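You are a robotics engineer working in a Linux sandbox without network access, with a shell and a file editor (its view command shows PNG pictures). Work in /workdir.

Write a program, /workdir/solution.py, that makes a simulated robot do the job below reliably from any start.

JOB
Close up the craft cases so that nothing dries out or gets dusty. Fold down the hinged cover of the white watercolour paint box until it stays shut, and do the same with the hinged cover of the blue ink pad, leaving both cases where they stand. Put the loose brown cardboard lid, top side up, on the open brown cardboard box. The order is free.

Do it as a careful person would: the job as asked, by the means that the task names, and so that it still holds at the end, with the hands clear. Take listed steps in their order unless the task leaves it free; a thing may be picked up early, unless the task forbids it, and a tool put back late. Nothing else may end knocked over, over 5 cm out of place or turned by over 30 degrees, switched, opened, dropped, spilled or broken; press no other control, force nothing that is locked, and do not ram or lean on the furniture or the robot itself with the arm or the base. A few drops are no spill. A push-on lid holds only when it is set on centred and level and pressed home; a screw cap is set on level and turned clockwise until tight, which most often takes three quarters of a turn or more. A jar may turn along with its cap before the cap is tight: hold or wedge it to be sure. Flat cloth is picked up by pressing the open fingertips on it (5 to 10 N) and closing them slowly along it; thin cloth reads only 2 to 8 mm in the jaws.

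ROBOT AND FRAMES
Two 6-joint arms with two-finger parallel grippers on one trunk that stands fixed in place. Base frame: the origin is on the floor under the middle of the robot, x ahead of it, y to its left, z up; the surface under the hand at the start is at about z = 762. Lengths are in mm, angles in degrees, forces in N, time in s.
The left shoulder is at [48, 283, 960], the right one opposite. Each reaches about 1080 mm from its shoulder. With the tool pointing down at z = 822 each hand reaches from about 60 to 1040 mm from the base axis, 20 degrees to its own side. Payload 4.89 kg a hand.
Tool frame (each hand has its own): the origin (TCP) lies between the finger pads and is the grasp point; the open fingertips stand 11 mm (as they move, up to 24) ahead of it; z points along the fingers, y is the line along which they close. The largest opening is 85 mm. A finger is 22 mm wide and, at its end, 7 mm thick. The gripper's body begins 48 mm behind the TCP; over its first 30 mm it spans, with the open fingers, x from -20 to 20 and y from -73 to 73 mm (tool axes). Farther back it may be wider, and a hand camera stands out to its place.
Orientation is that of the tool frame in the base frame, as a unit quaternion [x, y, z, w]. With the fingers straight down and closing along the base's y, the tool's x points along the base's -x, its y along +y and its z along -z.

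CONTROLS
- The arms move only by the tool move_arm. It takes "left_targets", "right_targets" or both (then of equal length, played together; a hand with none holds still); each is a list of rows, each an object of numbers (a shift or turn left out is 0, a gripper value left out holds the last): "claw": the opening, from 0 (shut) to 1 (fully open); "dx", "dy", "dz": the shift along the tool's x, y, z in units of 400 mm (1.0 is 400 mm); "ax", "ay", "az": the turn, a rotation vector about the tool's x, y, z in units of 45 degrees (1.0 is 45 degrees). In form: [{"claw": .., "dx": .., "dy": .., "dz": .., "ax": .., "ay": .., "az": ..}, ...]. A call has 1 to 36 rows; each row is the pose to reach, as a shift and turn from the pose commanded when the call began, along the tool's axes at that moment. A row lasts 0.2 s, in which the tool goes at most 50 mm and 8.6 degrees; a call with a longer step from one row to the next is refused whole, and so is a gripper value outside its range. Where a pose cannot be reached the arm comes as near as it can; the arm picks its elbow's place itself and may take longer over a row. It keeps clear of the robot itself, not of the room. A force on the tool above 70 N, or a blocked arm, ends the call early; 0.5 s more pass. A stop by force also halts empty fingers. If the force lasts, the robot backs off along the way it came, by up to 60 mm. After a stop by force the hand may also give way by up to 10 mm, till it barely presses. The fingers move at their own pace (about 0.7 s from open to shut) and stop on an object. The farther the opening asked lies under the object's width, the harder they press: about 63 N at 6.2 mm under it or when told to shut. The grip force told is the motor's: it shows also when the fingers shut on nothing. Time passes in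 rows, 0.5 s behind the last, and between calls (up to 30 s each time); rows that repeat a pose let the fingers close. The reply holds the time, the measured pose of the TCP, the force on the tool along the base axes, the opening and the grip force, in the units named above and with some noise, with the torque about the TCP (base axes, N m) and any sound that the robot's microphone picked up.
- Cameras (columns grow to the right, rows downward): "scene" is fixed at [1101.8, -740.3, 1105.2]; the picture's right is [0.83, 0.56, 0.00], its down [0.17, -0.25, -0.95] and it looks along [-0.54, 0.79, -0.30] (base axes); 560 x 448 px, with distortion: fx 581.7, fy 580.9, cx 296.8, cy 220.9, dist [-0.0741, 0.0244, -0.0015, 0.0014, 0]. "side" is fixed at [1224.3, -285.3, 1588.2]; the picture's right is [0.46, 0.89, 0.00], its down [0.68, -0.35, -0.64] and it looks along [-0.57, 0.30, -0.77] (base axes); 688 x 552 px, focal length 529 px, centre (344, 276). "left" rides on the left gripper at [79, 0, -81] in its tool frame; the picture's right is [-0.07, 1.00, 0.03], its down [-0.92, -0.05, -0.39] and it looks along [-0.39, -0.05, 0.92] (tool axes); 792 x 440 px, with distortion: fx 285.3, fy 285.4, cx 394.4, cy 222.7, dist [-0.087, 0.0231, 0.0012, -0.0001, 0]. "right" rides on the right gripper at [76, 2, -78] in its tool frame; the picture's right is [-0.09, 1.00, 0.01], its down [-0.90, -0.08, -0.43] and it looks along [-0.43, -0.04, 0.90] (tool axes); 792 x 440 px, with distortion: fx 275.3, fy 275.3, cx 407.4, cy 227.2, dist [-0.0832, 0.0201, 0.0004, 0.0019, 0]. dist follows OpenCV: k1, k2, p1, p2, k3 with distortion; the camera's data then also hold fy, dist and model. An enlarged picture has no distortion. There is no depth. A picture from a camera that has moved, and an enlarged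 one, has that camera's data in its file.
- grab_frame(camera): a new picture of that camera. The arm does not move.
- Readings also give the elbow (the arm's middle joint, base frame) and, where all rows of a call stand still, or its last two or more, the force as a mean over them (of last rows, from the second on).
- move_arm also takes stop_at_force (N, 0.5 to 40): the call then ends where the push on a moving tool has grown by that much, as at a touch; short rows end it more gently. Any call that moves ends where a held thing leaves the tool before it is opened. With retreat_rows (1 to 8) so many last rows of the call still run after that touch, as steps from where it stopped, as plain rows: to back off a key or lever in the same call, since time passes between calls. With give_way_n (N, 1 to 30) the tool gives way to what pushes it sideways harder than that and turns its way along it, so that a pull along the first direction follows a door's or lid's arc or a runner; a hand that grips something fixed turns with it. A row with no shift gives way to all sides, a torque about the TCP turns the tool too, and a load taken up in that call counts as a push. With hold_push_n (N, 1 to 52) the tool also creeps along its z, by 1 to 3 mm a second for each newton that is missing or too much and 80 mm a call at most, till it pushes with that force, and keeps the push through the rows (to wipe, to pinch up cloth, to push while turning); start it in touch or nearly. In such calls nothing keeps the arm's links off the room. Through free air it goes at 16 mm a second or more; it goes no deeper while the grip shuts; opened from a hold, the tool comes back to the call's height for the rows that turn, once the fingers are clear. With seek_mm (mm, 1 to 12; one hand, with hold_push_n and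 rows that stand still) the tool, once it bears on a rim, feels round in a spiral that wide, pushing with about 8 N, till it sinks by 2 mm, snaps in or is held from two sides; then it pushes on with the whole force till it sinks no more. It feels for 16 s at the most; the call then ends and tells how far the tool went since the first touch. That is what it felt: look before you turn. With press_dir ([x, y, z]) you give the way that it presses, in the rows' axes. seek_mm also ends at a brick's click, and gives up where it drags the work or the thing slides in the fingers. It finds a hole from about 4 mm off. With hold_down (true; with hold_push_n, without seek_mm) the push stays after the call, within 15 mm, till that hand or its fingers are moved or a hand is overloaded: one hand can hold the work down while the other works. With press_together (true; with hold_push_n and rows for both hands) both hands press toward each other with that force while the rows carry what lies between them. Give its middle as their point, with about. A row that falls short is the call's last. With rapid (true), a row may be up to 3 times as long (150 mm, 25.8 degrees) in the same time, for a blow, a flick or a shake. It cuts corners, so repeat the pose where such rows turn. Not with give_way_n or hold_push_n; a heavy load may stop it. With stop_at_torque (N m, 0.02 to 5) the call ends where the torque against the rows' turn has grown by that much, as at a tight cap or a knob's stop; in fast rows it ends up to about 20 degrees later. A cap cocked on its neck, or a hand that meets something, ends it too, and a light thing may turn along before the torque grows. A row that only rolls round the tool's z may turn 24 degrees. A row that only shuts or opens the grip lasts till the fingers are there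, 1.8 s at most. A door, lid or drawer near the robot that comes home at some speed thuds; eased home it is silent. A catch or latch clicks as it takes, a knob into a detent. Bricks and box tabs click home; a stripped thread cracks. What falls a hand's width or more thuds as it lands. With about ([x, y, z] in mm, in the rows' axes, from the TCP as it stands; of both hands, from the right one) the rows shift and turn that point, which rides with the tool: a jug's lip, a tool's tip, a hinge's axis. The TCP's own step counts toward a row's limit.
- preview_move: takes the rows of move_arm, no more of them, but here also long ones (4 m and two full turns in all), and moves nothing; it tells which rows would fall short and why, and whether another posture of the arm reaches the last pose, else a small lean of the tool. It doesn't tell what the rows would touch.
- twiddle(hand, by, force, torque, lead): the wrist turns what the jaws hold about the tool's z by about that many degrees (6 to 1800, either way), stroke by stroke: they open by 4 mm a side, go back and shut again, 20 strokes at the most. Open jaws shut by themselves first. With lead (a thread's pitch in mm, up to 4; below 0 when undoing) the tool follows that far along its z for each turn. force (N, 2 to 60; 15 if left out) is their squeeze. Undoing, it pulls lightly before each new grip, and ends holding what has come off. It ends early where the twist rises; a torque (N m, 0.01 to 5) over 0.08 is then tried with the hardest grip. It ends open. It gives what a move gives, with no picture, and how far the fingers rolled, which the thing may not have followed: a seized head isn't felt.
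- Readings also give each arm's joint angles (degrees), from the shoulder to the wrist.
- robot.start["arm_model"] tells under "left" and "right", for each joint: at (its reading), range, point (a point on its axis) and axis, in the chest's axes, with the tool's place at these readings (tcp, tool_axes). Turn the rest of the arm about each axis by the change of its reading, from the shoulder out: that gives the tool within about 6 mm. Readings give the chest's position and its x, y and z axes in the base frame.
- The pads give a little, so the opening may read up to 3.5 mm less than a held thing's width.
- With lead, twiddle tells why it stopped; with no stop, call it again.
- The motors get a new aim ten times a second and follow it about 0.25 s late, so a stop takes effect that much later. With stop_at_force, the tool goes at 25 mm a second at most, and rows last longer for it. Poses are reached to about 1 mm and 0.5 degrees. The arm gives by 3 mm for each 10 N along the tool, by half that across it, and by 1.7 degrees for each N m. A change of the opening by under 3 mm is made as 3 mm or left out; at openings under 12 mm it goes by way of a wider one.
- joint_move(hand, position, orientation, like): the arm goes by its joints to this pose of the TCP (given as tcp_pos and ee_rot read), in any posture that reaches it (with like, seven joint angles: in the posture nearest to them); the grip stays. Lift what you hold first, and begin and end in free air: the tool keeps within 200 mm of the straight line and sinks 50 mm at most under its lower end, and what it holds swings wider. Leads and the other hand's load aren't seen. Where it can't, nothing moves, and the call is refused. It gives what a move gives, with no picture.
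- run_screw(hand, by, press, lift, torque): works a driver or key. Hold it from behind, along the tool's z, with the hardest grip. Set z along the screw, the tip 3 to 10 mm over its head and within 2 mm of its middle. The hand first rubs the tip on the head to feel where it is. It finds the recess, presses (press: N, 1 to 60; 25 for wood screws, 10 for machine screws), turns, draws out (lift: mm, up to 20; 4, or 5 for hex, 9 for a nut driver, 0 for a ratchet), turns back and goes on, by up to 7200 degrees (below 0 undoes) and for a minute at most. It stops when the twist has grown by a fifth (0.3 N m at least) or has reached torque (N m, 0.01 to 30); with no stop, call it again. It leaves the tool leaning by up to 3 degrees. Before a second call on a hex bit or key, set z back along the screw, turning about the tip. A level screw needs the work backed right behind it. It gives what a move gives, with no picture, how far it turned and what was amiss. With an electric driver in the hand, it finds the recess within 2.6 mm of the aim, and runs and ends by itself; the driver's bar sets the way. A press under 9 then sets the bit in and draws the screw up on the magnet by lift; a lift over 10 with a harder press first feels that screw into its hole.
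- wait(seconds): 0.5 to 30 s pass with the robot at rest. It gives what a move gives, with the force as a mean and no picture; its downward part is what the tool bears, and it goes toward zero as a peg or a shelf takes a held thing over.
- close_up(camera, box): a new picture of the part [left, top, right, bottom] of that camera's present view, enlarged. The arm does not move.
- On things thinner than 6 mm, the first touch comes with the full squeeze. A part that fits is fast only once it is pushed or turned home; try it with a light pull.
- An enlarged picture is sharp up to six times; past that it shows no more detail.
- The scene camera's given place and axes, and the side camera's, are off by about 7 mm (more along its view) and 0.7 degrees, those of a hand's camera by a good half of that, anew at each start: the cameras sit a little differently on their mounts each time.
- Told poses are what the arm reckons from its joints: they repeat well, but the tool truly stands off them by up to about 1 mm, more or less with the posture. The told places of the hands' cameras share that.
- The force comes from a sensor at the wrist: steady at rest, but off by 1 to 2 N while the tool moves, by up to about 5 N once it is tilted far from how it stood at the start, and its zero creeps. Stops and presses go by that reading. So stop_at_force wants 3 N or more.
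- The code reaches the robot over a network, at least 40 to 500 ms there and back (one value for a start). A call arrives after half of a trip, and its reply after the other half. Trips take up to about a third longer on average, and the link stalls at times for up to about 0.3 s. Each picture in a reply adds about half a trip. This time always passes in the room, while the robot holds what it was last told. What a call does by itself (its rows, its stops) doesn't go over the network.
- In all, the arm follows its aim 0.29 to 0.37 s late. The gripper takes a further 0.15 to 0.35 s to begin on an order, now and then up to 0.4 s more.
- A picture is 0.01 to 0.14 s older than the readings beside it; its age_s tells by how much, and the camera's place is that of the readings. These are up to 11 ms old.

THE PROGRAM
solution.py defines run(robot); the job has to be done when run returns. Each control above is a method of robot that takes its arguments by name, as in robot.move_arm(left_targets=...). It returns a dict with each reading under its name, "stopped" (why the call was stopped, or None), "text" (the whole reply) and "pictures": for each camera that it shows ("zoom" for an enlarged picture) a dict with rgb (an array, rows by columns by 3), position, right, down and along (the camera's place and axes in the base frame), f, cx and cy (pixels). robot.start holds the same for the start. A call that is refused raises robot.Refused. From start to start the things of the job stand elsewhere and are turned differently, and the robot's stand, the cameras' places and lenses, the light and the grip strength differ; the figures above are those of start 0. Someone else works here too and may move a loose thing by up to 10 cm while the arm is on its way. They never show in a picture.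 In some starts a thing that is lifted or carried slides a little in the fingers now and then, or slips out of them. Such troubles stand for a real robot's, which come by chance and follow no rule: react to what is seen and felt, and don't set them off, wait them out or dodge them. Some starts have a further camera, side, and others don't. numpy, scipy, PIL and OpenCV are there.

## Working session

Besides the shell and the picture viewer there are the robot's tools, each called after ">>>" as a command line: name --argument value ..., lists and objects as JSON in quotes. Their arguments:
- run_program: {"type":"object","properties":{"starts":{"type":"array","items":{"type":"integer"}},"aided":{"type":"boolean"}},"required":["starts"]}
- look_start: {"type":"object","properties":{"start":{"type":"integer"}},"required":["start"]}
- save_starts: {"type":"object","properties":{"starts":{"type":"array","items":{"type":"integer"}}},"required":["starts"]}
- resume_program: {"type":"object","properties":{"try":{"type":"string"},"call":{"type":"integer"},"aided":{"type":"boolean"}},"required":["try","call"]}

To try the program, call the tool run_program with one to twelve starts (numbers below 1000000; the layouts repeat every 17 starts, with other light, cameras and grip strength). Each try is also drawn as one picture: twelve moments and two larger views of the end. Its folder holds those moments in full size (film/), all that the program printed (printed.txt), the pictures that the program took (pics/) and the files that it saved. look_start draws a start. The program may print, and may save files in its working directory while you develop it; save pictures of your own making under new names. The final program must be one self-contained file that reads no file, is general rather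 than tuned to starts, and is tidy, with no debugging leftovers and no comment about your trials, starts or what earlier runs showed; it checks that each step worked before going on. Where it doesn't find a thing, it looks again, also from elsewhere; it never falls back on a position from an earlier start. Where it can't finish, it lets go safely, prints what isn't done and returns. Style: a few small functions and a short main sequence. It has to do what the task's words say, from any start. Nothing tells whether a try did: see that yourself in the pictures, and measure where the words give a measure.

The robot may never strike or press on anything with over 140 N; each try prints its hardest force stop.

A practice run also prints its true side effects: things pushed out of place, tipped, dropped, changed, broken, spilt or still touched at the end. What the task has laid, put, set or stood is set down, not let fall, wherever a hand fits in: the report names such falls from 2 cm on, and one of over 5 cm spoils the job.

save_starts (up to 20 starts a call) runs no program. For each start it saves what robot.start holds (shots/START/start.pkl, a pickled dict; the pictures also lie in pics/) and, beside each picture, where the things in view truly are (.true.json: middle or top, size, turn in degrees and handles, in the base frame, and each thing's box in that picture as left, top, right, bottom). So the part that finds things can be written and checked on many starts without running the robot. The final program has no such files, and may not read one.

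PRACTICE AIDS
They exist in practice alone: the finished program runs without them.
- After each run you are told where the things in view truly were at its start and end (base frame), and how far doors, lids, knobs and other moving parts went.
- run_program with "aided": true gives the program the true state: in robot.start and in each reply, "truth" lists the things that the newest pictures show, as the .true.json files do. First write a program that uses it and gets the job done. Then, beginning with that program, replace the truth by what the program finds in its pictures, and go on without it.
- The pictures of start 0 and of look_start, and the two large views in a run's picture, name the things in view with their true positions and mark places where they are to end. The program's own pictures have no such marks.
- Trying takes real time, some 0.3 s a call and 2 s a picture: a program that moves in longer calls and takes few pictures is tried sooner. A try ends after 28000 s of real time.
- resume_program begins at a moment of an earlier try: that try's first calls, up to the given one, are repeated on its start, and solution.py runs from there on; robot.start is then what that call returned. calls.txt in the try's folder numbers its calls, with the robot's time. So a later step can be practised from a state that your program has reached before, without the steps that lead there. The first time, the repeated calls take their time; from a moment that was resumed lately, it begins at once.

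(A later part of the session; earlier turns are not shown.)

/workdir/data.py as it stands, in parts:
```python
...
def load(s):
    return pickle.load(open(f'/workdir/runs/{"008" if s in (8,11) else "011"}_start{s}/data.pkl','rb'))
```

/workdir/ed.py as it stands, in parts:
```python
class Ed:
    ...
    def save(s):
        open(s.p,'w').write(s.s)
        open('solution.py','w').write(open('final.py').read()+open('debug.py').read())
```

View /tmp/hover_5110_new.png

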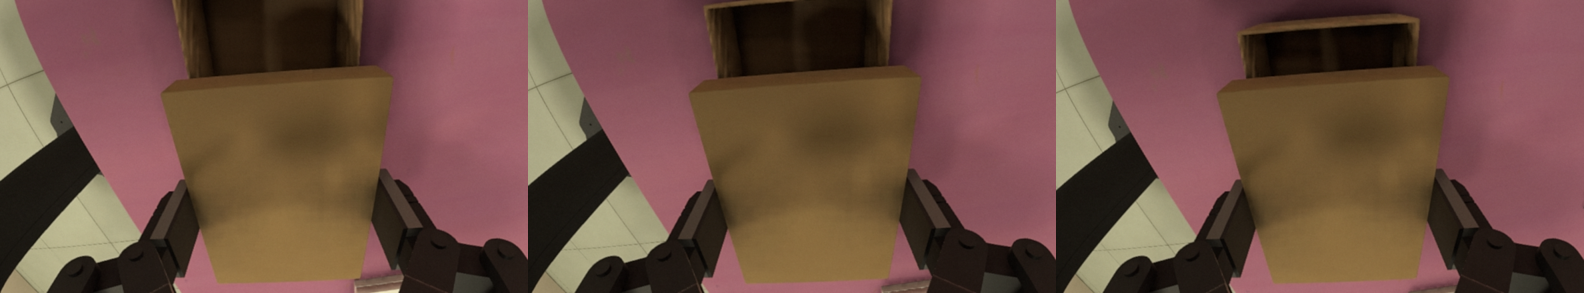

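>>> run_program --starts '[8500,8501,8502,8503,8504,8505,8506,8507,8508]'

```text
start 8500: the program ran to its end; ended at 315 s after 137 calls; force stops 0; side effects: none; picture: runs/049_start8500/film.png
truly, at the start (base frame, mm): gift box lid middle [809.0, 428.0, 770.0], turned -82.0 degrees; gift box middle [818.0, 58.0, 782.0], turned -8.0 degrees; ink pad lid middle [832.0, -368.0, 805.0], turned to 100.2 degrees (shut 0.0, open 180.0); paint box lid middle [850.0, -118.0, 803.0], turned to 100.5 degrees (shut 0.0, open 180.0); pen cap middle [959.0, 229.0, 768.0], turned -176.0 degrees; felt pen middle [955.0, 283.0, 769.0], turned -176.0 degrees; peg's sprung half middle [1037.0, 211.0, 774.0], turned to -0.0 degrees (shut 0.0, open 14.0); ink pad middle [786.0, -364.0, 769.0], turned -95.0 degrees; clothes peg middle [1040.0, 216.0, 767.0], turned -123.0 degrees; paint box middle [806.0, -115.0, 768.0], turned -95.0 degrees
truly, at the end (base frame, mm): gift box lid middle [820.0, 57.0, 798.0], turned -8.0 degrees; gift box middle [819.0, 57.0, 782.0], turned -8.0 degrees; ink pad lid middle [787.0, -364.0, 776.0], turned to -0.0 degrees (shut 0.0, open 180.0); paint box lid middle [807.0, -114.0, 776.0], turned to -0.0 degrees (shut 0.0, open 180.0); ink pad middle [788.0, -365.0, 769.0], turned -94.0 degrees
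truly, parts that move: ink pad lid turns from 0 (shut) to 180 (open) degrees: 100.2 at the start, -0 to 101.4 on the way, -0 at the end; paint box lid turns from 0 (shut) to 180 (open) degrees: 100.5 at the start, -0 to 102.7 on the way, -0 at the end; peg's sprung half turns from 0 (shut) to 14 (open) degrees: -0 at the start, -0 to -0 on the way, -0 at the end; glue stick knob turns from 0 (shut) to 360 (open) degrees: -0 at the start, -0 to -0 on the way, -0 at the end; peg's sprung half turns from 0 (shut) to 14 (open) degrees: -0 at the start, -0 to -0 on the way, -0 at the end; lamp switch turns from -12 (shut) to 12 (open) degrees: 12 at the start, 12 to 12 on the way, 12 at the end; lamp head turns from -20 (shut) to 70 (open) degrees: 27.6 at the start, 27.6 to 27.6 on the way, 27.6 at the end; peg's sprung half turns from 0 (shut) to 14 (open) degrees: -0 at the start, -0 to -0 on the way, -0 at the end

start 8501: the program ran to its end; ended at 339 s after 147 calls; force stops 0; side effects: none; picture: runs/049_start8501/film.png
truly, at the start (base frame, mm): gift box lid middle [810.0, 596.0, 776.0], turned -128.0 degrees; gift box middle [714.0, 382.0, 788.0], turned -125.0 degrees; ink pad lid middle [873.0, -247.0, 811.0], turned to 100.2 degrees (shut 0.0, open 180.0); paint box lid middle [846.0, 1.0, 808.0], turned to 100.4 degrees (shut 0.0, open 180.0); ink pad middle [826.0, -252.0, 775.0], turned -85.0 degrees; paint box middle [803.0, -3.0, 774.0], turned -85.0 degrees; glue cap middle [1050.0, -301.0, 842.0], turned -85.0 degrees
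truly, at the end (base frame, mm): gift box lid middle [717.0, 381.0, 804.0], turned -127.0 degrees; gift box middle [717.0, 382.0, 788.0], turned -126.0 degrees; ink pad lid middle [827.0, -251.0, 782.0], turned to -0.0 degrees (shut 0.0, open 180.0); paint box lid middle [803.0, -3.0, 782.0], turned to -0.0 degrees (shut 0.0, open 180.0)
truly, parts that move: ink pad lid turns from 0 (shut) to 180 (open) degrees: 100.2 at the start, -0 to 101.5 on the way, -0 at the end; paint box lid turns from 0 (shut) to 180 (open) degrees: 100.4 at the start, -0 to 101.6 on the way, -0 at the end; lamp head turns from -20 (shut) to 70 (open) degrees: 27.6 at the start, 27.6 to 27.6 on the way, 27.6 at the end; glue stick knob turns from 0 (shut) to 360 (open) degrees: -0 at the start, -0 to -0 on the way, -0 at the end; lamp switch turns from -12 (shut) to 12 (open) degrees: 12 at the start, 12 to 12 on the way, 12 at the end; peg's sprung half turns from 0 (shut) to 14 (open) degrees: -0 at the start, -0 to -0 on the way, -0 at the end; peg's sprung half turns from 0 (shut) to 14 (open) degrees: -0 at the start, -0 to -0 on the way, -0 at the end; peg's sprung half turns from 0 (shut) to 14 (open) degrees: -0 at the start, -0 to -0 on the way, -0 at the end

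start 8502: the program ran to its end; ended at 319 s after 138 calls; force stops 0; side effects: none; picture: runs/049_start8502/film.png
truly, at the start (base frame, mm): gift box lid middle [704.0, 306.0, 777.0], turned -85.0 degrees; gift box middle [647.0, -20.0, 789.0], turned -177.0 degrees; ink pad lid middle [851.0, -276.0, 812.0], turned to 100.2 degrees (shut 0.0, open 180.0); paint box lid middle [823.0, -27.0, 806.0], turned to 100.2 degrees (shut 0.0, open 180.0); ink pad middle [804.0, -280.0, 776.0], turned -85.0 degrees; paint box middle [783.0, -30.0, 774.0], turned -85.0 degrees; pen cap middle [877.0, 334.0, 775.0], turned -166.0 degrees; felt pen middle [864.0, 387.0, 775.0], turned -166.0 degrees; glue cap middle [1027.0, -331.0, 843.0], turned -85.0 degrees; peg's sprung half middle [938.0, 321.0, 779.0], turned to -0.0 degrees (shut 0.0, open 14.0); clothes peg middle [940.0, 327.0, 773.0], turned -103.0 degrees; paper circle middle [969.0, -416.0, 769.0], its own corners [[948.0, -399.0, 769.0], [952.0, -437.0, 769.0], [990.0, -434.0, 769.0], [986.0, -396.0, 769.0]], 100% lying open; glue stick middle [1027.0, -331.0, 812.0], turned -85.0 degrees; glue stick knob middle [1027.0, -331.0, 775.0], turned to -0.0 degrees (shut 0.0, open 360.0)
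truly, at the end (base frame, mm): gift box lid middle [649.0, -20.0, 805.0], turned 3.0 degrees; gift box middle [649.0, -20.0, 789.0], turned -178.0 degrees; ink pad lid middle [805.0, -280.0, 782.0], turned to -0.0 degrees (shut 0.0, open 180.0); paint box lid middle [783.0, -30.0, 781.0], turned to -0.0 degrees (shut 0.0, open 180.0)
truly, parts that move: ink pad lid turns from 0 (shut) to 180 (open) degrees: 100.2 at the start, -0 to 100.8 on the way, -0 at the end; paint box lid turns from 0 (shut) to 180 (open) degrees: 100.2 at the start, -0 to 101.7 on the way, -0 at the end; peg's sprung half turns from 0 (shut) to 14 (open) degrees: -0 at the start, -0 to -0 on the way, -0 at the end; glue stick knob turns from 0 (shut) to 360 (open) degrees: -0 at the start, -0 to -0 on the way, -0 at the end; peg's sprung half turns from 0 (shut) to 14 (open) degrees: -0 at the start, -0 to -0 on the way, -0 at the end; peg's sprung half turns from 0 (shut) to 14 (open) degrees: -0 at the start, -0 to -0 on the way, -0 at the end; lamp switch turns from -12 (shut) to 12 (open) degrees: 12 at the start, 12 to 12 on the way, 12 at the end

start 8503: the program ran to its end; ended at 348 s after 140 calls; force stops 0; side effects: none; picture: runs/049_start8503/film.png
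truly, at the start (base frame, mm): gift box lid middle [804.0, 513.0, 768.0], turned -127.0 degrees; gift box middle [634.0, 218.0, 780.0], turned 57.0 degrees; ink pad lid middle [822.0, -348.0, 802.0], turned to 100.2 degrees (shut 0.0, open 180.0); paint box lid middle [830.0, -98.0, 801.0], turned to 100.8 degrees (shut 0.0, open 180.0); ink pad middle [775.0, -346.0, 766.0], turned -92.0 degrees; glue cap middle [991.0, -424.0, 834.0], turned -92.0 degrees; paper circle middle [923.0, -502.0, 760.0], its own corners [[905.0, -482.0, 760.0], [903.0, -520.0, 760.0], [941.0, -522.0, 760.0], [943.0, -484.0, 760.0]], 100% lying open; glue stick middle [991.0, -424.0, 803.0], turned -92.0 degrees; glue stick knob middle [991.0, -424.0, 766.0], turned to -0.0 degrees (shut 0.0, open 360.0); paper slip middle [908.0, -621.0, 760.0], its own corners [[870.0, -570.0, 760.0], [873.0, -675.0, 760.0], [947.0, -673.0, 760.0], [944.0, -568.0, 760.0]], 100% lying open; paint box middle [785.0, -97.0, 765.0], turned -92.0 degrees
truly, at the end (base frame, mm): gift box lid middle [634.0, 218.0, 796.0], turned -123.0 degrees; gift box middle [634.0, 218.0, 780.0], turned 57.0 degrees; ink pad lid middle [776.0, -346.0, 773.0], turned to -0.0 degrees (shut 0.0, open 180.0); paint box lid middle [786.0, -97.0, 773.0], turned to -0.0 degrees (shut 0.0, open 180.0); ink pad middle [778.0, -347.0, 766.0], turned -92.0 degrees
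truly, parts that move: ink pad lid turns from 0 (shut) to 180 (open) degrees: 100.2 at the start, -0 to 101.1 on the way, -0 at the end; paint box lid turns from 0 (shut) to 180 (open) degrees: 100.8 at the start, -0 to 102.9 on the way, -0 at the end; glue stick knob turns from 0 (shut) to 360 (open) degrees: -0 at the start, -0 to -0 on the way, -0 at the end; lamp head turns from -20 (shut) to 70 (open) degrees: 27.6 at the start, 27.6 to 27.6 on the way, 27.6 at the end; peg's sprung half turns from 0 (shut) to 14 (open) degrees: -0 at the start, -0 to -0 on the way, -0 at the end; lamp switch turns from -12 (shut) to 12 (open) degrees: 12 at the start, 12 to 12 on the way, 12 at the end; peg's sprung half turns from 0 (shut) to 14 (open) degrees: -0 at the start, -0 to -0 on the way, -0 at the end; peg's sprung half turns from 0 (shut) to 14 (open) degrees: -0 at the start, -0 to -0 on the way, -0 at the end

start 8504: the program ran to its end; ended at 303 s after 135 calls; force stops 0; side effects: none; picture: runs/049_start8504/film.png
truly, at the start (base frame, mm): gift box lid middle [802.0, 302.0, 764.0], turned 9.0 degrees; gift box middle [780.0, 129.0, 776.0], turned -160.0 degrees; ink pad lid middle [813.0, -334.0, 799.0], turned to 100.2 degrees (shut 0.0, open 180.0); paint box lid middle [819.0, -84.0, 798.0], turned to 101.2 degrees (shut 0.0, open 180.0); ink pad middle [766.0, -333.0, 763.0], turned -91.0 degrees; paint box middle [772.0, -83.0, 762.0], turned -91.0 degrees; glue cap middle [982.0, -408.0, 830.0], turned -91.0 degrees; paper circle middle [916.0, -486.0, 756.0], its own corners [[897.0, -467.0, 756.0], [896.0, -505.0, 756.0], [934.0, -506.0, 756.0], [935.0, -468.0, 756.0]], 100% lying open; glue stick middle [982.0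, -408.0, 799.0], turned -91.0 degrees
truly, at the end (base frame, mm): gift box lid middle [782.0, 129.0, 792.0], turned 20.0 degrees; gift box middle [781.0, 129.0, 776.0], turned -161.0 degrees; ink pad lid middle [766.0, -332.0, 769.0], turned to -0.0 degrees (shut 0.0, open 180.0); paint box lid middle [772.0, -83.0, 770.0], turned to -0.0 degrees (shut 0.0, open 180.0)
truly, parts that move: ink pad lid turns from 0 (shut) to 180 (open) degrees: 100.2 at the start, -0 to 100.2 on the way, -0 at the end; paint box lid turns from 0 (shut) to 180 (open) degrees: 101.2 at the start, -0 to 102.8 on the way, -0 at the end; lamp head turns from -20 (shut) to 70 (open) degrees: 27.6 at the start, 27.6 to 27.6 on the way, 27.6 at the end; glue stick knob turns from 0 (shut) to 360 (open) degrees: -0 at the start, -0 to -0 on the way, -0 at the end; peg's sprung half turns from 0 (shut) to 14 (open) degrees: -0 at the start, -0 to -0 on the way, -0 at the end; lamp switch turns from -12 (shut) to 12 (open) degrees: 12 at the start, 12 to 12 on the way, 12 at the end; peg's sprung half turns from 0 (shut) to 14 (open) degrees: -0 at the start, -0 to -0 on the way, -0 at the end; peg's sprung half turns from 0 (shut) to 14 (open) degrees: -0 at the start, -0 to -0 on the way, -0 at the end

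start 8505: the program ran to its end; ended at 307 s after 135 calls; force stops 0; side effects: none; picture: runs/049_start8505/film.png
truly, at the start (base frame, mm): gift box lid middle [631.0, 419.0, 775.0], turned 3.0 degrees; gift box middle [741.0, 208.0, 787.0], turned 82.0 degrees; ink pad lid middle [797.0, -325.0, 810.0], turned to 100.2 degrees (shut 0.0, open 180.0); paint box lid middle [785.0, -75.0, 804.0], turned to 100.2 degrees (shut 0.0, open 180.0); ink pad middle [750.0, -326.0, 774.0], turned -89.0 degrees; pen cap middle [861.0, 282.0, 773.0], turned -170.0 degrees; paint box middle [744.0, -76.0, 772.0], turned -89.0 degrees; felt pen middle [851.0, 335.0, 773.0], turned -170.0 degrees; glue cap middle [970.0, -391.0, 841.0], turned -89.0 degrees; glue stick middle [970.0, -391.0, 810.0], turned -89.0 degrees; paper circle middle [907.0, -473.0, 767.0], its own corners [[887.0, -454.0, 767.0], [888.0, -492.0, 767.0], [926.0, -491.0, 767.0], [925.0, -453.0, 767.0]], 100% lying open
truly, at the end (base frame, mm): gift box lid middle [741.0, 208.0, 803.0], turned -98.0 degrees; gift box middle [741.0, 208.0, 787.0], turned 82.0 degrees; ink pad lid middle [750.0, -327.0, 780.0], turned to -0.0 degrees (shut 0.0, open 180.0); paint box lid middle [744.0, -76.0, 779.0], turned to -0.0 degrees (shut 0.0, open 180.0); ink pad middle [751.0, -327.0, 774.0], turned -88.0 degrees
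truly, parts that move: ink pad lid turns from 0 (shut) to 180 (open) degrees: 100.2 at the start, -0 to 100.5 on the way, -0 at the end; paint box lid turns from 0 (shut) to 180 (open) degrees: 100.2 at the start, -0 to 101.1 on the way, -0 at the end; glue stick knob turns from 0 (shut) to 360 (open) degrees: -0 at the start, -0 to -0 on the way, -0 at the end; lamp head turns from -20 (shut) to 70 (open) degrees: 27.6 at the start, 27.6 to 27.6 on the way, 27.6 at the end; lamp switch turns from -12 (shut) to 12 (open) degrees: 12 at the start, 12 to 12 on the way, 12 at the end; peg's sprung half turns from 0 (shut) to 14 (open) degrees: -0 at the start, -0 to -0 on the way, -0 at the end; peg's sprung half turns from 0 (shut) to 14 (open) degrees: -0 at the start, -0 to -0 on the way, -0 at the end; peg's sprung half turns from 0 (shut) to 14 (open) degrees: -0 at the start, -0 to -0 on the way, -0 at the end

start 8506: the program ran to its end; ended at 289 s after 131 calls; force stops 0; side effects: none; picture: runs/049_start8506/film.png
truly, at the start (base frame, mm): gift box lid middle [744.0, 450.0, 774.0], turned -176.0 degrees; gift box middle [609.0, 86.0, 786.0], turned -110.0 degrees; ink pad lid middle [810.0, -237.0, 809.0], turned to 100.2 degrees (shut 0.0, open 180.0); paint box lid middle [798.0, 13.0, 807.0], turned to 100.6 degrees (shut 0.0, open 180.0); ink pad middle [763.0, -239.0, 773.0], turned -88.0 degrees; glue cap middle [983.0, -300.0, 840.0], turned -88.0 degrees; paper circle middle [922.0, -383.0, 766.0], its own corners [[902.0, -364.0, 766.0], [903.0, -402.0, 766.0], [941.0, -401.0, 766.0], [940.0, -363.0, 766.0]], 100% lying open; pen cap middle [864.0, 371.0, 772.0], turned -169.0 degrees; glue stick middle [983.0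, -300.0, 809.0], turned -88.0 degrees; paint box middle [753.0, 11.0, 772.0], turned -88.0 degrees; felt pen middle [853.0, 424.0, 772.0], turned -169.0 degrees; glue stick knob middle [983.0, -300.0, 772.0], turned to -0.0 degrees (shut 0.0, open 360.0); paper slip middle [916.0, -503.0, 766.0], its own corners [[874.0, -455.0, 766.0], [885.0, -559.0, 766.0], [959.0, -551.0, 766.0], [947.0, -447.0, 766.0]], 100% lying open
truly, at the end (base frame, mm): gift box lid middle [609.0, 86.0, 802.0], turned 70.0 degrees; gift box middle [609.0, 85.0, 786.0], turned -110.0 degrees; ink pad lid middle [765.0, -238.0, 779.0], turned to -0.0 degrees (shut 0.0, open 180.0); paint box lid middle [753.0, 11.0, 780.0], turned to -0.0 degrees (shut 0.0, open 180.0)
truly, parts that move: ink pad lid turns from 0 (shut) to 180 (open) degrees: 100.2 at the start, -0 to 100.8 on the way, -0 at the end; paint box lid turns from 0 (shut) to 180 (open) degrees: 100.6 at the start, -0 to 102.4 on the way, -0 at the end; glue stick knob turns from 0 (shut) to 360 (open) degrees: -0 at the start, -0 to -0 on the way, -0 at the end; peg's sprung half turns from 0 (shut) to 14 (open) degrees: -0 at the start, -0 to -0 on the way, -0 at the end; lamp head turns from -20 (shut) to 70 (open) degrees: 27.6 at the start, 27.6 to 27.6 on the way, 27.6 at the end; peg's sprung half turns from 0 (shut) to 14 (open) degrees: -0 at the start, -0 to -0 on the way, -0 at the end; peg's sprung half turns from 0 (shut) to 14 (open) degrees: -0 at the start, -0 to -0 on the way, -0 at the end; lamp switch turns from -12 (shut) to 12 (open) degrees: 12 at the start, 12 to 12 on the way, 12 at the end

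start 8507: the program ran to its end; ended at 324 s after 146 calls; force stops 0; side effects: none; picture: runs/049_start8507/film.png
truly, at the start (base frame, mm): gift box lid middle [586.0, 379.0, 764.0], turned -62.0 degrees; gift box middle [639.0, 82.0, 776.0], turned 87.0 degrees; ink pad lid middle [831.0, -191.0, 799.0], turned to 100.2 degrees (shut 0.0, open 180.0); paint box lid middle [799.0, 57.0, 797.0], turned to 100.5 degrees (shut 0.0, open 180.0); ink pad middle [785.0, -197.0, 763.0], turned -83.0 degrees; paint box middle [754.0, 52.0, 762.0], turned -83.0 degrees; pen cap middle [835.0, 419.0, 762.0], turned -164.0 degrees; felt pen middle [820.0, 471.0, 762.0], turned -164.0 degrees
truly, at the end (base frame, mm): gift box lid middle [639.0, 82.0, 792.0], turned -93.0 degrees; gift box middle [639.0, 82.0, 776.0], turned 87.0 degrees; ink pad lid middle [787.0, -197.0, 769.0], turned to -0.0 degrees (shut 0.0, open 180.0); paint box lid middle [754.0, 51.0, 769.0], turned to -0.0 degrees (shut 0.0, open 180.0)
truly, parts that move: ink pad lid turns from 0 (shut) to 180 (open) degrees: 100.2 at the start, -0 to 101.8 on the way, -0 at the end; paint box lid turns from 0 (shut) to 180 (open) degrees: 100.5 at the start, -0 to 102.5 on the way, -0 at the end; peg's sprung half turns from 0 (shut) to 14 (open) degrees: -0 at the start, -0 to -0 on the way, -0 at the end; lamp head turns from -20 (shut) to 70 (open) degrees: 27.6 at the start, 27.6 to 27.6 on the way, 27.6 at the end; glue stick knob turns from 0 (shut) to 360 (open) degrees: -0 at the start, -0 to -0 on the way, -0 at the end; peg's sprung half turns from 0 (shut) to 14 (open) degrees: -0 at the start, -0 to -0 on the way, -0 at the end; peg's sprung half turns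 from 0 (shut) to 14 (open) degrees: -0 at the start, -0 to -0 on the way, -0 at the end

start 8508: the program ran to its end; ended at 344 s after 139 calls; force stops 0; side effects: none; picture: runs/049_start8508/film.png
truly, at the start (base frame, mm): gift box lid middle [814.0, 330.0, 766.0], turned 23.0 degrees; gift box middle [749.0, 430.0, 778.0], turned -178.0 degrees; ink pad lid middle [885.0, -237.0, 801.0], turned to 100.2 degrees (shut 0.0, open 180.0); paint box lid middle [862.0, 12.0, 798.0], turned to 100.4 degrees (shut 0.0, open 180.0); pen cap middle [915.0, 372.0, 764.0], turned -167.0 degrees; felt pen middle [902.0, 425.0, 764.0], turned -167.0 degrees; ink pad middle [839.0, -241.0, 765.0], turned -85.0 degrees; paint box middle [819.0, 8.0, 764.0], turned -85.0 degrees; peg's sprung half middle [1031.0, 418.0, 769.0], turned to -0.0 degrees (shut 0.0, open 14.0); clothes peg middle [1026.0, 422.0, 762.0], turned -40.0 degrees; paper strip middle [1062.0, 278.0, 759.0], its own corners [[1197.0, 337.0, 759.0], [919.0, 244.0, 759.0], [927.0, 219.0, 758.0], [1205.0, 312.0, 759.0]], 100% lying open; paper strip middle [1063.0, 261.0, 759.0], its own corners [[1205.0, 302.0, 759.0], [916.0, 241.0, 759.0], [922.0, 216.0, 761.0], [1213.0, 276.0, 758.0]], 100% lying open; paper strip middle [1070.0, 251.0, 759.0], its own corners [[1217.0, 272.0, 759.0], [921.0, 252.0, 760.0], [923.0, 227.0, 760.0], [1220.0, 249.0, 759.0]], 100% lying open
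truly, at the end (base frame, mm): gift box lid middle [749.0, 429.0, 794.0], turned 1.0 degrees; gift box middle [750.0, 429.0, 778.0], turned -179.0 degrees; ink pad lid middle [840.0, -241.0, 771.0], turned to -0.0 degrees (shut 0.0, open 180.0); paint box lid middle [819.0, 9.0, 771.0], turned to -0.0 degrees (shut 0.0, open 180.0)
truly, parts that move: ink pad lid turns from 0 (shut) to 180 (open) degrees: 100.2 at the start, -0 to 101.8 on the way, -0 at the end; paint box lid turns from 0 (shut) to 180 (open) degrees: 100.4 at the start, -0 to 102.4 on the way, -0 at the end; peg's sprung half turns from 0 (shut) to 14 (open) degrees: -0 at the start, -0 to -0 on the way, -0 at the end; glue stick knob turns from 0 (shut) to 360 (open) degrees: -0 at the start, -0 to -0 on the way, -0 at the end; peg's sprung half turns from 0 (shut) to 14 (open) degrees: -0 at the start, -0 to -0 on the way, -0 at the end; peg's sprung half turns from 0 (shut) to 14 (open) degrees: -0 at the start, -0 to -0 on the way, -0 at the end; lamp switch turns from -12 (shut) to 12 (open) degrees: 12 at the start, 12 to 12 on the way, 12 at the end
```

>>> run_program --starts '[8509,8510,8511,8512,8513,8514,8515,8516]'

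```text
start 8509: the program ran to its end; ended at 311 s after 139 calls; force stops 0; side effects: none; picture: runs/050_start8509/film.png
truly, at the start (base frame, mm): gift box lid middle [733.0, 422.0, 768.0], turned 2.0 degrees; gift box middle [804.0, 106.0, 780.0], turned -16.0 degrees; ink pad lid middle [775.0, -387.0, 803.0], turned to 100.2 degrees (shut 0.0, open 180.0); paint box lid middle [792.0, -138.0, 800.0], turned to 100.5 degrees (shut 0.0, open 180.0); ink pad middle [729.0, -383.0, 767.0], turned -94.0 degrees; pen cap middle [900.0, 210.0, 766.0], turned -176.0 degrees; felt pen middle [896.0, 264.0, 766.0], turned -176.0 degrees; paint box middle [748.0, -134.0, 766.0], turned -94.0 degrees; peg's sprung half middle [1002.0, 296.0, 770.0], turned to -0.0 degrees (shut 0.0, open 14.0); clothes peg middle [1000.0, 302.0, 764.0], turned -73.0 degrees
truly, at the end (base frame, mm): gift box lid middle [806.0, 105.0, 796.0], turned -16.0 degrees; gift box middle [805.0, 106.0, 780.0], turned -16.0 degrees; ink pad lid middle [729.0, -384.0, 773.0], turned to -0.0 degrees (shut 0.0, open 180.0); paint box lid middle [750.0, -134.0, 773.0], turned to -0.0 degrees (shut 0.0, open 180.0); ink pad middle [731.0, -384.0, 767.0], turned -94.0 degrees
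truly, parts that move: ink pad lid turns from 0 (shut) to 180 (open) degrees: 100.2 at the start, -0 to 101.5 on the way, -0 at the end; paint box lid turns from 0 (shut) to 180 (open) degrees: 100.5 at the start, -0 to 101.4 on the way, -0 at the end; peg's sprung half turns from 0 (shut) to 14 (open) degrees: -0 at the start, -0 to -0 on the way, -0 at the end; glue stick knob turns from 0 (shut) to 360 (open) degrees: -0 at the start, -0 to -0 on the way, -0 at the end; lamp switch turns from -12 (shut) to 12 (open) degrees: 12 at the start, 12 to 12 on the way, 12 at the end; peg's sprung half turns from 0 (shut) to 14 (open) degrees: -0 at the start, -0 to -0 on the way, -0 at the end; peg's sprung half turns from 0 (shut) to 14 (open) degrees: -0 at the start, -0 to -0 on the way, -0 at the end

start 8510: the program ran to its end; ended at 301 s after 139 calls; force stops 0; side effects: none; picture: runs/050_start8510/film.png
truly, at the start (base frame, mm): gift box lid middle [721.0, 344.0, 774.0], turned -67.0 degrees; gift box middle [735.0, 178.0, 786.0], turned -104.0 degrees; ink pad lid middle [793.0, -358.0, 809.0], turned to 100.2 degrees (shut 0.0, open 180.0); paint box lid middle [812.0, -108.0, 804.0], turned to 100.2 degrees (shut 0.0, open 180.0); ink pad middle [747.0, -353.0, 773.0], turned -96.0 degrees; paint box middle [772.0, -104.0, 771.0], turned -96.0 degrees; pen cap middle [932.0, 237.0, 772.0], turned -177.0 degrees; felt pen middle [928.0, 291.0, 772.0], turned -177.0 degrees
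truly, at the end (base frame, mm): gift box lid middle [735.0, 178.0, 802.0], turned -103.0 degrees; gift box middle [735.0, 178.0, 786.0], turned -104.0 degrees; ink pad lid middle [747.0, -354.0, 780.0], turned to -0.0 degrees (shut 0.0, open 180.0); paint box lid middle [771.0, -105.0, 779.0], turned to -0.0 degrees (shut 0.0, open 180.0); ink pad middle [749.0, -354.0, 773.0], turned -95.0 degrees
truly, parts that move: ink pad lid turns from 0 (shut) to 180 (open) degrees: 100.2 at the start, -0 to 101.6 on the way, -0 at the end; paint box lid turns from 0 (shut) to 180 (open) degrees: 100.2 at the start, -0 to 100.5 on the way, -0 at the end; glue stick knob turns from 0 (shut) to 360 (open) degrees: -0 at the start, -0 to -0 on the way, -0 at the end; lamp switch turns from -12 (shut) to 12 (open) degrees: 12 at the start, 12 to 12 on the way, 12 at the end; peg's sprung half turns from 0 (shut) to 14 (open) degrees: -0 at the start, -0 to -0 on the way, -0 at the end; peg's sprung half turns from 0 (shut) to 14 (open) degrees: -0 at the start, -0 to -0 on the way, -0 at the end; peg's sprung half turns from 0 (shut) to 14 (open) degrees: -0 at the start, -0 to -0 on the way, -0 at the end

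start 8511: the program ran to its end; ended at 305 s after 135 calls; force stops 0; side effects: none; picture: runs/050_start8511/film.png
truly, at the start (base frame, mm): gift box lid middle [690.0, 427.0, 773.0], turned 103.0 degrees; gift box middle [677.0, 197.0, 785.0], turned 57.0 degrees; ink pad lid middle [895.0, -242.0, 808.0], turned to 100.2 degrees (shut 0.0, open 180.0); paint box lid middle [865.0, 7.0, 805.0], turned to 100.5 degrees (shut 0.0, open 180.0); paint box middle [821.0, 2.0, 770.0], turned -84.0 degrees; ink pad middle [848.0, -247.0, 772.0], turned -84.0 degrees; pen cap middle [906.0, 369.0, 771.0], turned -165.0 degrees
truly, at the end (base frame, mm): gift box lid middle [677.0, 198.0, 801.0], turned 57.0 degrees; gift box middle [677.0, 197.0, 785.0], turned 57.0 degrees; ink pad lid middle [849.0, -247.0, 778.0], turned to -0.0 degrees (shut 0.0, open 180.0); paint box lid middle [821.0, 2.0, 778.0], turned to -0.0 degrees (shut 0.0, open 180.0)
truly, parts that move: ink pad lid turns from 0 (shut) to 180 (open) degrees: 100.2 at the start, -0 to 101.4 on the way, -0 at the end; paint box lid turns from 0 (shut) to 180 (open) degrees: 100.5 at the start, -0 to 102.6 on the way, -0 at the end; lamp head turns from -20 (shut) to 70 (open) degrees: 27.6 at the start, 27.6 to 27.6 on the way, 27.6 at the end; glue stick knob turns from 0 (shut) to 360 (open) degrees: -0 at the start, -0 to -0 on the way, -0 at the end; peg's sprung half turns from 0 (shut) to 14 (open) degrees: -0 at the start, -0 to -0 on the way, -0 at the end; peg's sprung half turns from 0 (shut) to 14 (open) degrees: -0 at the start, -0 to -0 on the way, -0 at the end; lamp switch turns from -12 (shut) to 12 (open) degrees: 12 at the start, 12 to 12 on the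 way, 12 at the end; peg's sprung half turns from 0 (shut) to 14 (open) degrees: -0 at the start, -0 to -0 on the way, -0 at the end

start 8512: the program ran to its end; ended at 355 s after 135 calls; force stops 0; side effects: none; picture: runs/050_start8512/film.png
truly, at the start (base frame, mm): gift box lid middle [699.0, 158.0, 764.0], turned 152.0 degrees; gift box middle [612.0, -79.0, 776.0], turned 27.0 degrees; ink pad lid middle [773.0, -371.0, 799.0], turned to 100.2 degrees (shut 0.0, open 180.0); paint box lid middle [780.0, -121.0, 795.0], turned to 100.3 degrees (shut 0.0, open 180.0); ink pad middle [727.0, -369.0, 763.0], turned -93.0 degrees; paper circle middle [873.0, -526.0, 756.0], its own corners [[855.0, -506.0, 756.0], [853.0, -544.0, 756.0], [891.0, -545.0, 756.0], [893.0, -507.0, 756.0]], 100% lying open; glue cap middle [941.0, -449.0, 830.0], turned -93.0 degrees; paint box middle [738.0, -119.0, 762.0], turned -93.0 degrees; glue stick middle [941.0, -449.0, 799.0], turned -93.0 degrees; paper slip middle [858.0, -645.0, 756.0], its own corners [[819.0, -594.0, 756.0], [822.0, -698.0, 756.0], [896.0, -697.0, 756.0], [893.0, -592.0, 756.0]], 100% lying open; glue stick knob middle [941.0, -449.0, 762.0], turned to -0.0 degrees (shut 0.0, open 360.0); pen cap middle [878.0, 230.0, 762.0], turned -174.0 degrees
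truly, at the end (base frame, mm): gift box lid middle [613.0, -79.0, 792.0], turned -153.0 degrees; gift box middle [613.0, -79.0, 776.0], turned 28.0 degrees; ink pad lid middle [727.0, -369.0, 770.0], turned to -0.0 degrees (shut 0.0, open 180.0); paint box lid middle [736.0, -119.0, 769.0], turned to -0.0 degrees (shut 0.0, open 180.0); ink pad middle [729.0, -370.0, 763.0], turned -92.0 degrees
truly, parts that move: ink pad lid turns from 0 (shut) to 180 (open) degrees: 100.2 at the start, -0 to 100.7 on the way, -0 at the end; paint box lid turns from 0 (shut) to 180 (open) degrees: 100.3 at the start, -0 to 100.5 on the way, -0 at the end; glue stick knob turns from 0 (shut) to 360 (open) degrees: -0 at the start, -0 to -0 on the way, -0 at the end; lamp head turns from -20 (shut) to 70 (open) degrees: 27.6 at the start, 27.6 to 27.6 on the way, 27.6 at the end; peg's sprung half turns from 0 (shut) to 14 (open) degrees: -0 at the start, -0 to -0 on the way, -0 at the end

start 8513: the program ran to its end; ended at 464 s after 189 calls; force stops 0; side effects: none; picture: runs/050_start8513/film.png
truly, at the start (base frame, mm): gift box lid middle [749.0, 541.0, 761.0], turned -47.0 degrees; gift box middle [751.0, 304.0, 773.0], turned 52.0 degrees; ink pad lid middle [853.0, -276.0, 796.0], turned to 100.2 degrees (shut 0.0, open 180.0); paint box lid middle [844.0, -26.0, 792.0], turned to 100.2 degrees (shut 0.0, open 180.0); ink pad middle [806.0, -277.0, 760.0], turned -89.0 degrees; felt pen middle [913.0, 384.0, 760.0], turned -170.0 degrees; pen cap middle [923.0, 330.0, 759.0], turned -170.0 degrees; paint box middle [803.0, -27.0, 759.0], turned -89.0 degrees; glue cap middle [1025.0, -344.0, 827.0], turned -89.0 degrees; paper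 circle middle [961.0, -425.0, 753.0], its own corners [[942.0, -406.0, 753.0], [942.0, -444.0, 753.0], [980.0, -443.0, 753.0], [980.0, -405.0, 753.0]], 100% lying open; peg's sprung half middle [1081.0, 353.0, 764.0], turned to -0.0 degrees (shut 0.0, open 14.0); glue stick middle [1025.0, -344.0, 796.0], turned -89.0 degrees; clothes peg middle [1077.0, 358.0, 758.0], turned -51.0 degrees
truly, at the end (base frame, mm): gift box lid middle [751.0, 303.0, 789.0], turned 52.0 degrees; gift box middle [751.0, 304.0, 773.0], turned 52.0 degrees; ink pad lid middle [807.0, -276.0, 767.0], turned to -0.0 degrees (shut 0.0, open 180.0); paint box lid middle [803.0, -26.0, 766.0], turned to -0.0 degrees (shut 0.0, open 180.0)
truly, parts that move: ink pad lid turns from 0 (shut) to 180 (open) degrees: 100.2 at the start, -0 to 101 on the way, -0 at the end; paint box lid turns from 0 (shut) to 180 (open) degrees: 100.2 at the start, -0 to 102.2 on the way, -0 at the end; peg's sprung half turns from 0 (shut) to 14 (open) degrees: -0 at the start, -0 to -0 on the way, -0 at the end; lamp head turns from -20 (shut) to 70 (open) degrees: 27.6 at the start, 27.6 to 27.6 on the way, 27.6 at the end; glue stick knob turns from 0 (shut) to 360 (open) degrees: -0 at the start, -0 to -0 on the way, -0 at the end; lamp switch turns from -12 (shut) to 12 (open) degrees: 12 at the start, 12 to 12 on the way, 12 at the end; peg's sprung half turns from 0 (shut) to 14 (open) degrees: -0 at the start, -0 to -0 on the way, -0 at the end; peg's sprung half turns from 0 (shut) to 14 (open) degrees: -0 at the start, -0 to -0 on the way, -0 at the end
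Looking again: the hand met resistance, lost its hold or could not reach.
Looking again: the cardboard lid is not where it was expected.

start 8514: the program ran to its end; ended at 314 s after 145 calls; force stops 0; side effects: none; picture: runs/050_start8514/film.png
truly, at the start (base frame, mm): gift box lid middle [640.0, 603.0, 763.0], turned -117.0 degrees; gift box middle [551.0, 238.0, 775.0], turned -166.0 degrees; ink pad lid middle [794.0, -195.0, 798.0], turned to 100.2 degrees (shut 0.0, open 180.0); paint box lid middle [770.0, 54.0, 793.0], turned to 100.2 degrees (shut 0.0, open 180.0); pen cap middle [827.0, 415.0, 761.0], turned -167.0 degrees; ink pad middle [748.0, -198.0, 762.0], turned -86.0 degrees; felt pen middle [814.0, 467.0, 761.0], turned -167.0 degrees; paint box middle [729.0, 51.0, 760.0], turned -86.0 degrees; peg's sprung half middle [931.0, 474.0, 767.0], turned to -0.0 degrees (shut 0.0, open 14.0); clothes peg middle [929.0, 480.0, 760.0], turned -75.0 degrees; paper strip middle [973.0, 320.0, 755.0], its own corners [[1108.0, 379.0, 756.0], [830.0, 287.0, 756.0], [838.0, 262.0, 755.0], [1117.0, 353.0, 756.0]], 100% lying open; paper strip middle [975.0, 302.0, 756.0], its own corners [[1116.0, 343.0, 756.0], [827.0, 284.0, 756.0], [833.0, 258.0, 758.0], [1124.0, 317.0, 755.0]], 100% lying open
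truly, at the end (base frame, mm): gift box lid middle [554.0, 238.0, 791.0], turned -166.0 degrees; gift box middle [553.0, 238.0, 775.0], turned -166.0 degrees; ink pad lid middle [749.0, -198.0, 768.0], turned to -0.0 degrees (shut 0.0, open 180.0); paint box lid middle [728.0, 51.0, 768.0], turned to -0.0 degrees (shut 0.0, open 180.0); felt pen middle [814.0, 467.0, 761.0], turned -167.0 degrees
truly, parts that move: ink pad lid turns from 0 (shut) to 180 (open) degrees: 100.2 at the start, -0 to 101.2 on the way, -0 at the end; paint box lid turns from 0 (shut) to 180 (open) degrees: 100.2 at the start, -0 to 101.5 on the way, -0 at the end; peg's sprung half turns from 0 (shut) to 14 (open) degrees: -0 at the start, -0 to -0 on the way, -0 at the end; lamp head turns from -20 (shut) to 70 (open) degrees: 27.6 at the start, 27.6 to 27.6 on the way, 27.6 at the end; lamp switch turns from -12 (shut) to 12 (open) degrees: 12 at the start, 12 to 12 on the way, 12 at the end; glue stick knob turns from 0 (shut) to 360 (open) degrees: -0 at the start, -0 to -0 on the way, -0 at the end; peg's sprung half turns from 0 (shut) to 14 (open) degrees: -0 at the start, -0 to -0 on the way, -0 at the end; peg's sprung half turns from 0 (shut) to 14 (open) degrees: -0 at the start, -0 to -0 on the way, -0 at the end

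start 8515: the program ran to its end; ended at 379 s after 159 calls; force stops 0; side effects: none; picture: runs/050_start8515/film.png
truly, at the start (base frame, mm): gift box lid middle [793.0, 414.0, 777.0], turned 85.0 degrees; gift box middle [665.0, 72.0, 789.0], turned -62.0 degrees; ink pad lid middle [791.0, -345.0, 812.0], turned to 100.2 degrees (shut 0.0, open 180.0); paint box lid middle [800.0, -95.0, 808.0], turned to 100.3 degrees (shut 0.0, open 180.0); ink pad middle [745.0, -342.0, 776.0], turned -93.0 degrees; paper circle middle [890.0, -500.0, 769.0], its own corners [[872.0, -480.0, 769.0], [870.0, -518.0, 769.0], [908.0, -520.0, 769.0], [910.0, -482.0, 769.0]], 100% lying open; glue cap middle [959.0, -424.0, 843.0], turned -93.0 degrees; paper slip middle [873.0, -619.0, 769.0], its own corners [[836.0, -568.0, 769.0], [837.0, -673.0, 769.0], [911.0, -671.0, 769.0], [910.0, -566.0, 769.0]], 100% lying open; glue stick middle [959.0, -424.0, 812.0], turned -93.0 degrees; pen cap middle [900.0, 256.0, 775.0], turned -174.0 degrees; paint box middle [757.0, -93.0, 774.0], turned -93.0 degrees; felt pen middle [894.0, 310.0, 775.0], turned -174.0 degrees; glue stick knob middle [959.0, -424.0, 775.0], turned to -0.0 degrees (shut 0.0, open 360.0)
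truly, at the end (base frame, mm): gift box lid middle [665.0, 72.0, 805.0], turned 118.0 degrees; gift box middle [665.0, 72.0, 789.0], turned -62.0 degrees; ink pad lid middle [746.0, -343.0, 782.0], turned to -0.0 degrees (shut 0.0, open 180.0); paint box lid middle [758.0, -93.0, 782.0], turned to -0.0 degrees (shut 0.0, open 180.0); ink pad middle [747.0, -343.0, 776.0], turned -93.0 degrees
truly, parts that move: ink pad lid turns from 0 (shut) to 180 (open) degrees: 100.2 at the start, -0 to 101.3 on the way, -0 at the end; paint box lid turns from 0 (shut) to 180 (open) degrees: 100.3 at the start, -0 to 102.6 on the way, -0 at the end; glue stick knob turns from 0 (shut) to 360 (open) degrees: -0 at the start, -0 to -0 on the way, -0 at the end; peg's sprung half turns from 0 (shut) to 14 (open) degrees: -0 at the start, -0 to -0 on the way, -0 at the end; lamp switch turns from -12 (shut) to 12 (open) degrees: 12 at the start, 12 to 12 on the way, 12 at the end; peg's sprung half turns from 0 (shut) to 14 (open) degrees: -0 at the start, -0 to -0 on the way, -0 at the end; peg's sprung half turns from 0 (shut) to 14 (open) degrees: -0 at the start, -0 to -0 on the way, -0 at the end; lamp head turns from -20 (shut) to 70 (open) degrees: 27.6 at the start, 27.6 to 27.6 on the way, 27.6 at the end
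Looking again: the cardboard lid is not where it was expected.

start 8516: the program ran to its end; ended at 320 s after 148 calls; force stops 0; side effects: none; picture: runs/050_start8516/film.png
truly, at the start (base frame, mm): gift box lid middle [768.0, 294.0, 774.0], turned -52.0 degrees; gift box middle [715.0, 80.0, 786.0], turned 137.0 degrees; ink pad lid middle [739.0, -370.0, 809.0], turned to 100.2 degrees (shut 0.0, open 180.0); paint box lid middle [763.0, -122.0, 809.0], turned to 101.4 degrees (shut 0.0, open 180.0); ink pad middle [693.0, -366.0, 773.0], turned -95.0 degrees; paint box middle [716.0, -117.0, 772.0], turned -95.0 degrees; pen cap middle [872.0, 225.0, 772.0], turned -176.0 degrees; glue cap middle [904.0, -456.0, 840.0], turned -95.0 degrees; paper circle middle [832.0, -529.0, 767.0], its own corners [[814.0, -509.0, 767.0], [811.0, -547.0, 767.0], [849.0, -550.0, 767.0], [852.0, -512.0, 767.0]], 100% lying open; felt pen middle [868.0, 279.0, 773.0], turned -176.0 degrees; glue stick middle [904.0, -456.0, 809.0], turned -95.0 degrees
truly, at the end (base frame, mm): gift box lid middle [715.0, 80.0, 802.0], turned -43.0 degrees; gift box middle [715.0, 80.0, 786.0], turned 137.0 degrees; ink pad lid middle [694.0, -367.0, 780.0], turned to -0.0 degrees (shut 0.0, open 180.0); paint box lid middle [716.0, -118.0, 781.0], turned to -0.0 degrees (shut 0.0, open 180.0); ink pad middle [695.0, -367.0, 773.0], turned -95.0 degrees
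truly, parts that move: ink pad lid turns from 0 (shut) to 180 (open) degrees: 100.2 at the start, -0 to 100.9 on the way, -0 at the end; paint box lid turns from 0 (shut) to 180 (open) degrees: 101.4 at the start, -0 to 102.7 on the way, -0 at the end; glue stick knob turns from 0 (shut) to 360 (open) degrees: -0 at the start, -0 to -0 on the way, -0 at the end; peg's sprung half turns from 0 (shut) to 14 (open) degrees: -0 at the start, -0 to -0 on the way, -0 at the end; lamp switch turns from -12 (shut) to 12 (open) degrees: 12 at the start, 12 to 12 on the way, 12 at the end; peg's sprung half turns from 0 (shut) to 14 (open) degrees: -0 at the start, -0 to -0 on the way, -0 at the end; peg's sprung half turns from 0 (shut) to 14 (open) degrees: -0 at the start, -0 to -0 on the way, -0 at the end
Looking again: the cardboard lid is not where it was expected.
```

```bash
cd /workdir && python - <<'EOF'
import glob, json
from PIL import Image, ImageDraw
rows=[]
for s in (8513,8515,8516):
    d=f'runs/050_start{s}'
    js=[j for j in sorted(glob.glob(d+'/pics/*.json')) if 'true' not in j]
    info=[(j.split('/')[-1][:-5],[round(v) for v in json.load(open(j))['position']]) for j in js]
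    print(s,' '.join(f'{n}:{p[2]}' for n,p in info[4:]))
    sel=[n for n,p in info if p[2]<950 and p[1]>150 and 'left' in n][:7]
    row=[]
    for n in sel:
        im=Image.open(f'{d}/pics/{n}.png').convert('RGB').resize((396,220)); ImageDraw.Draw(im).text((4,4),f'{s} {n}',fill='white'); row.append(im)
    rows+= [row[:4],row[4:]]
rows=[r for r in rows if r]
o=Image.new('RGB',(396*4,220*len(rows)))
for r,row in enumerate(rows):
    for i,t in enumerate(row): o.paste(t,(396*i,220*r))
o.save('/tmp/retries_050.png')
EOF
tr '\n' ';' < runs/050_start8513/calls.txt | sed 's/ s move_arm/m/g; s/ s grab_frame/G/g'; echo; cmp solution.py runs/050_start8516/solution.py && echo "solution.py is the file that was tried"
```

```text
8513 005_right:1157 008_right:1157 011_left:1163 013_left:1162 016_left:1162 020_right:1106 023_right:966 025_right:987 028_right:946 044_right:1100 046_right:960 049_right:980 052_right:894 060_right:1094 062_right:955 065_right:976 068_right:1106 070_right:967 073_right:987 076_right:939 090_right:1099 092_right:959 095_right:980 097_right:898 105_right:1096 108_right:956 110_right:977 113_right:1084 115_right:945 117_right:966 120_right:1095 122_right:961 124_right:979 127_right:846 129_right:804 135_right:1098 139_right:1158 141_right:1158 143_left:1163 145_left:1162 148_left:1162 151_right:1086 155_left:1084 157_left:945 159_left:966 161_left:1106 164_left:968 166_left:988 168_left:922 173_left:1092 176_left:953 178_left:972 180_left:1102 182_left:962 185_left:983 187_left:922 189_left:874 191_left:855 210_left:900 219_left:1092 222_left:952 224_left:973
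8515 005_right:1158 007_right:1159 010_left:1163 012_left:1164 014_left:1164 019_right:1105 021_right:966 024_right:987 027_right:962 042_right:1114 044_right:976 047_right:996 050_right:912 059_right:1110 062_right:971 064_right:991 067_right:1106 069_right:967 072_right:987 075_right:957 089_right:1115 091_right:976 094_right:996 096_right:913 106_right:1110 108_right:971 110_right:992 116_left:1085 119_left:946 121_left:967 123_left:1109 126_left:969 128_left:990 130_left:939 132_left:891 138_left:1106 140_left:967 143_left:987 145_left:1115 147_left:975 150_left:996 152_left:940 154_left:891 156_left:871 175_left:917 185_left:1105 187_left:966 190_left:986
8516 005_right:1162 007_right:1162 010_left:1162 012_left:1162 014_left:1162 018_right:1106 021_right:967 023_right:987 026_right:961 041_right:1112 043_right:973 046_right:993 049_right:912 055_right:1108 058_right:969 060_right:988 063_right:1106 065_right:967 068_right:987 071_right:964 085_right:1112 088_right:973 090_right:994 093_right:914 098_right:1110 101_right:971 103_right:992 109_left:1085 112_left:946 114_left:966 116_left:1110 119_left:970 121_left:991 123_left:934 129_left:1104 131_left:965 133_left:986 136_left:1113 138_left:974 140_left:995 142_left:936 145_left:888 147_left:869 161_left:914 171_left:1107 173_left:967 175_left:988
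1 2.4m;2 5.2m;3 8.2m;4 8.5G;5 11.2m;6 11.6G;7 16.4m;8 16.8G;9 20.0m;10 20.4G;11 22.7m;12 23.1G;13 27.9m;14 31.5m;15 31.9G;16 36.3m;17 36.7G;18 40.6m;19 41.0G;20 46.5m;21 46.9G;22 49.9m;23 51.7m;24 56.0m;25 57.6m;26 59.8m;27 64.3m;28 70.7m;29 72.7m;30 74.3m;31 77.8m;32 78.2G;33 82.6m;34 82.9G;35 86.9m;36 87.3G;37 94.8m;38 95.1G;39 98.8m;40 100.5m;41 102.5m;42 104.1m;43 107.6m;44 108.0G;45 112.5m;46 112.9G;47 116.9m;48 117.2G;49 125.3m;50 125.7G;51 129.8m;52 130.2G;53 134.3m;54 134.7G;55 143.6m;56 144.0G;57 147.2m;58 148.9m;59 153.3m;60 154.9m;61 156.8m;62 161.4m;63 167.8m;64 169.7m;65 171.3m;66 174.2m;67 174.6G;68 179.0m;69 179.4G;70 183.3m;71 183.7G;72 192.0m;73 192.4G;74 196.2m;75 197.8m;76 199.8m;77 201.7m;78 203.5m;79 206.5m;80 206.9G;81 211.3m;82 211.7G;83 215.6m;84 216.0G;85 228.2m;86 228.6G;87 233.0m;88 233.4G;89 237.6m;90 237.9G;91 247.6m;92 248.0G;93 253.0m;94 253.4G;95 257.3m;96 257.7G;97 267.8m;98 268.1G;99 271.9m;100 272.3G;101 274.1m;102 275.2m;103 277.2m;104 279.0m;105 280.9m;106 281.3G;107 285.7m;108 288.8m;109 289.3G;110 291.8m;111 292.2G;112 297.0m;113 297.4G;114 300.6m;115 301.0G;116 303.5m;117 303.9G;118 308.6m;119 312.2m;120 312.6G;121 316.6m;122 321.0m;123 321.4G;124 325.8m;125 326.2G;126 330.1m;127 330.5G;128 336.4m;129 336.8G;130 341.2m;131 341.6G;132 345.5m;133 345.9G;134 350.7m;135 351.1G;136 352.4m;137 354.4m;138 355.8m;139 358.2m;140 358.6G;141 362.8m;142 363.2G;143 367.4m;144 367.7G;145 373.0m;146 373.4G;147 377.8m;148 378.2G;149 382.1m;150 382.5G;151 387.4m;152 387.8G;153 391.3m;154 391.7G;155 394.2m;156 394.6G;157 396.6m;158 398.4m;159 400.1m;160 401.9m;161 403.7m;162 405.5m;163 407.3m;164 409.0m;165 410.8m;166 412.6m;167 414.4m;168 416.1m;169 417.9m;170 419.7m;171 421.6m;172 425.2m;173 425.5G;174 428.7m;175 430.5m;176 433.2m;177 435.6m;178 437.0m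;179 439.1m;180 440.7m;181 443.2m;182 443.5G;183 447.9m;184 448.3G;185 452.2m;186 452.6G;187 457.9m;188 459.9m;189 463.5m;
solution.py is the file that was tried
```

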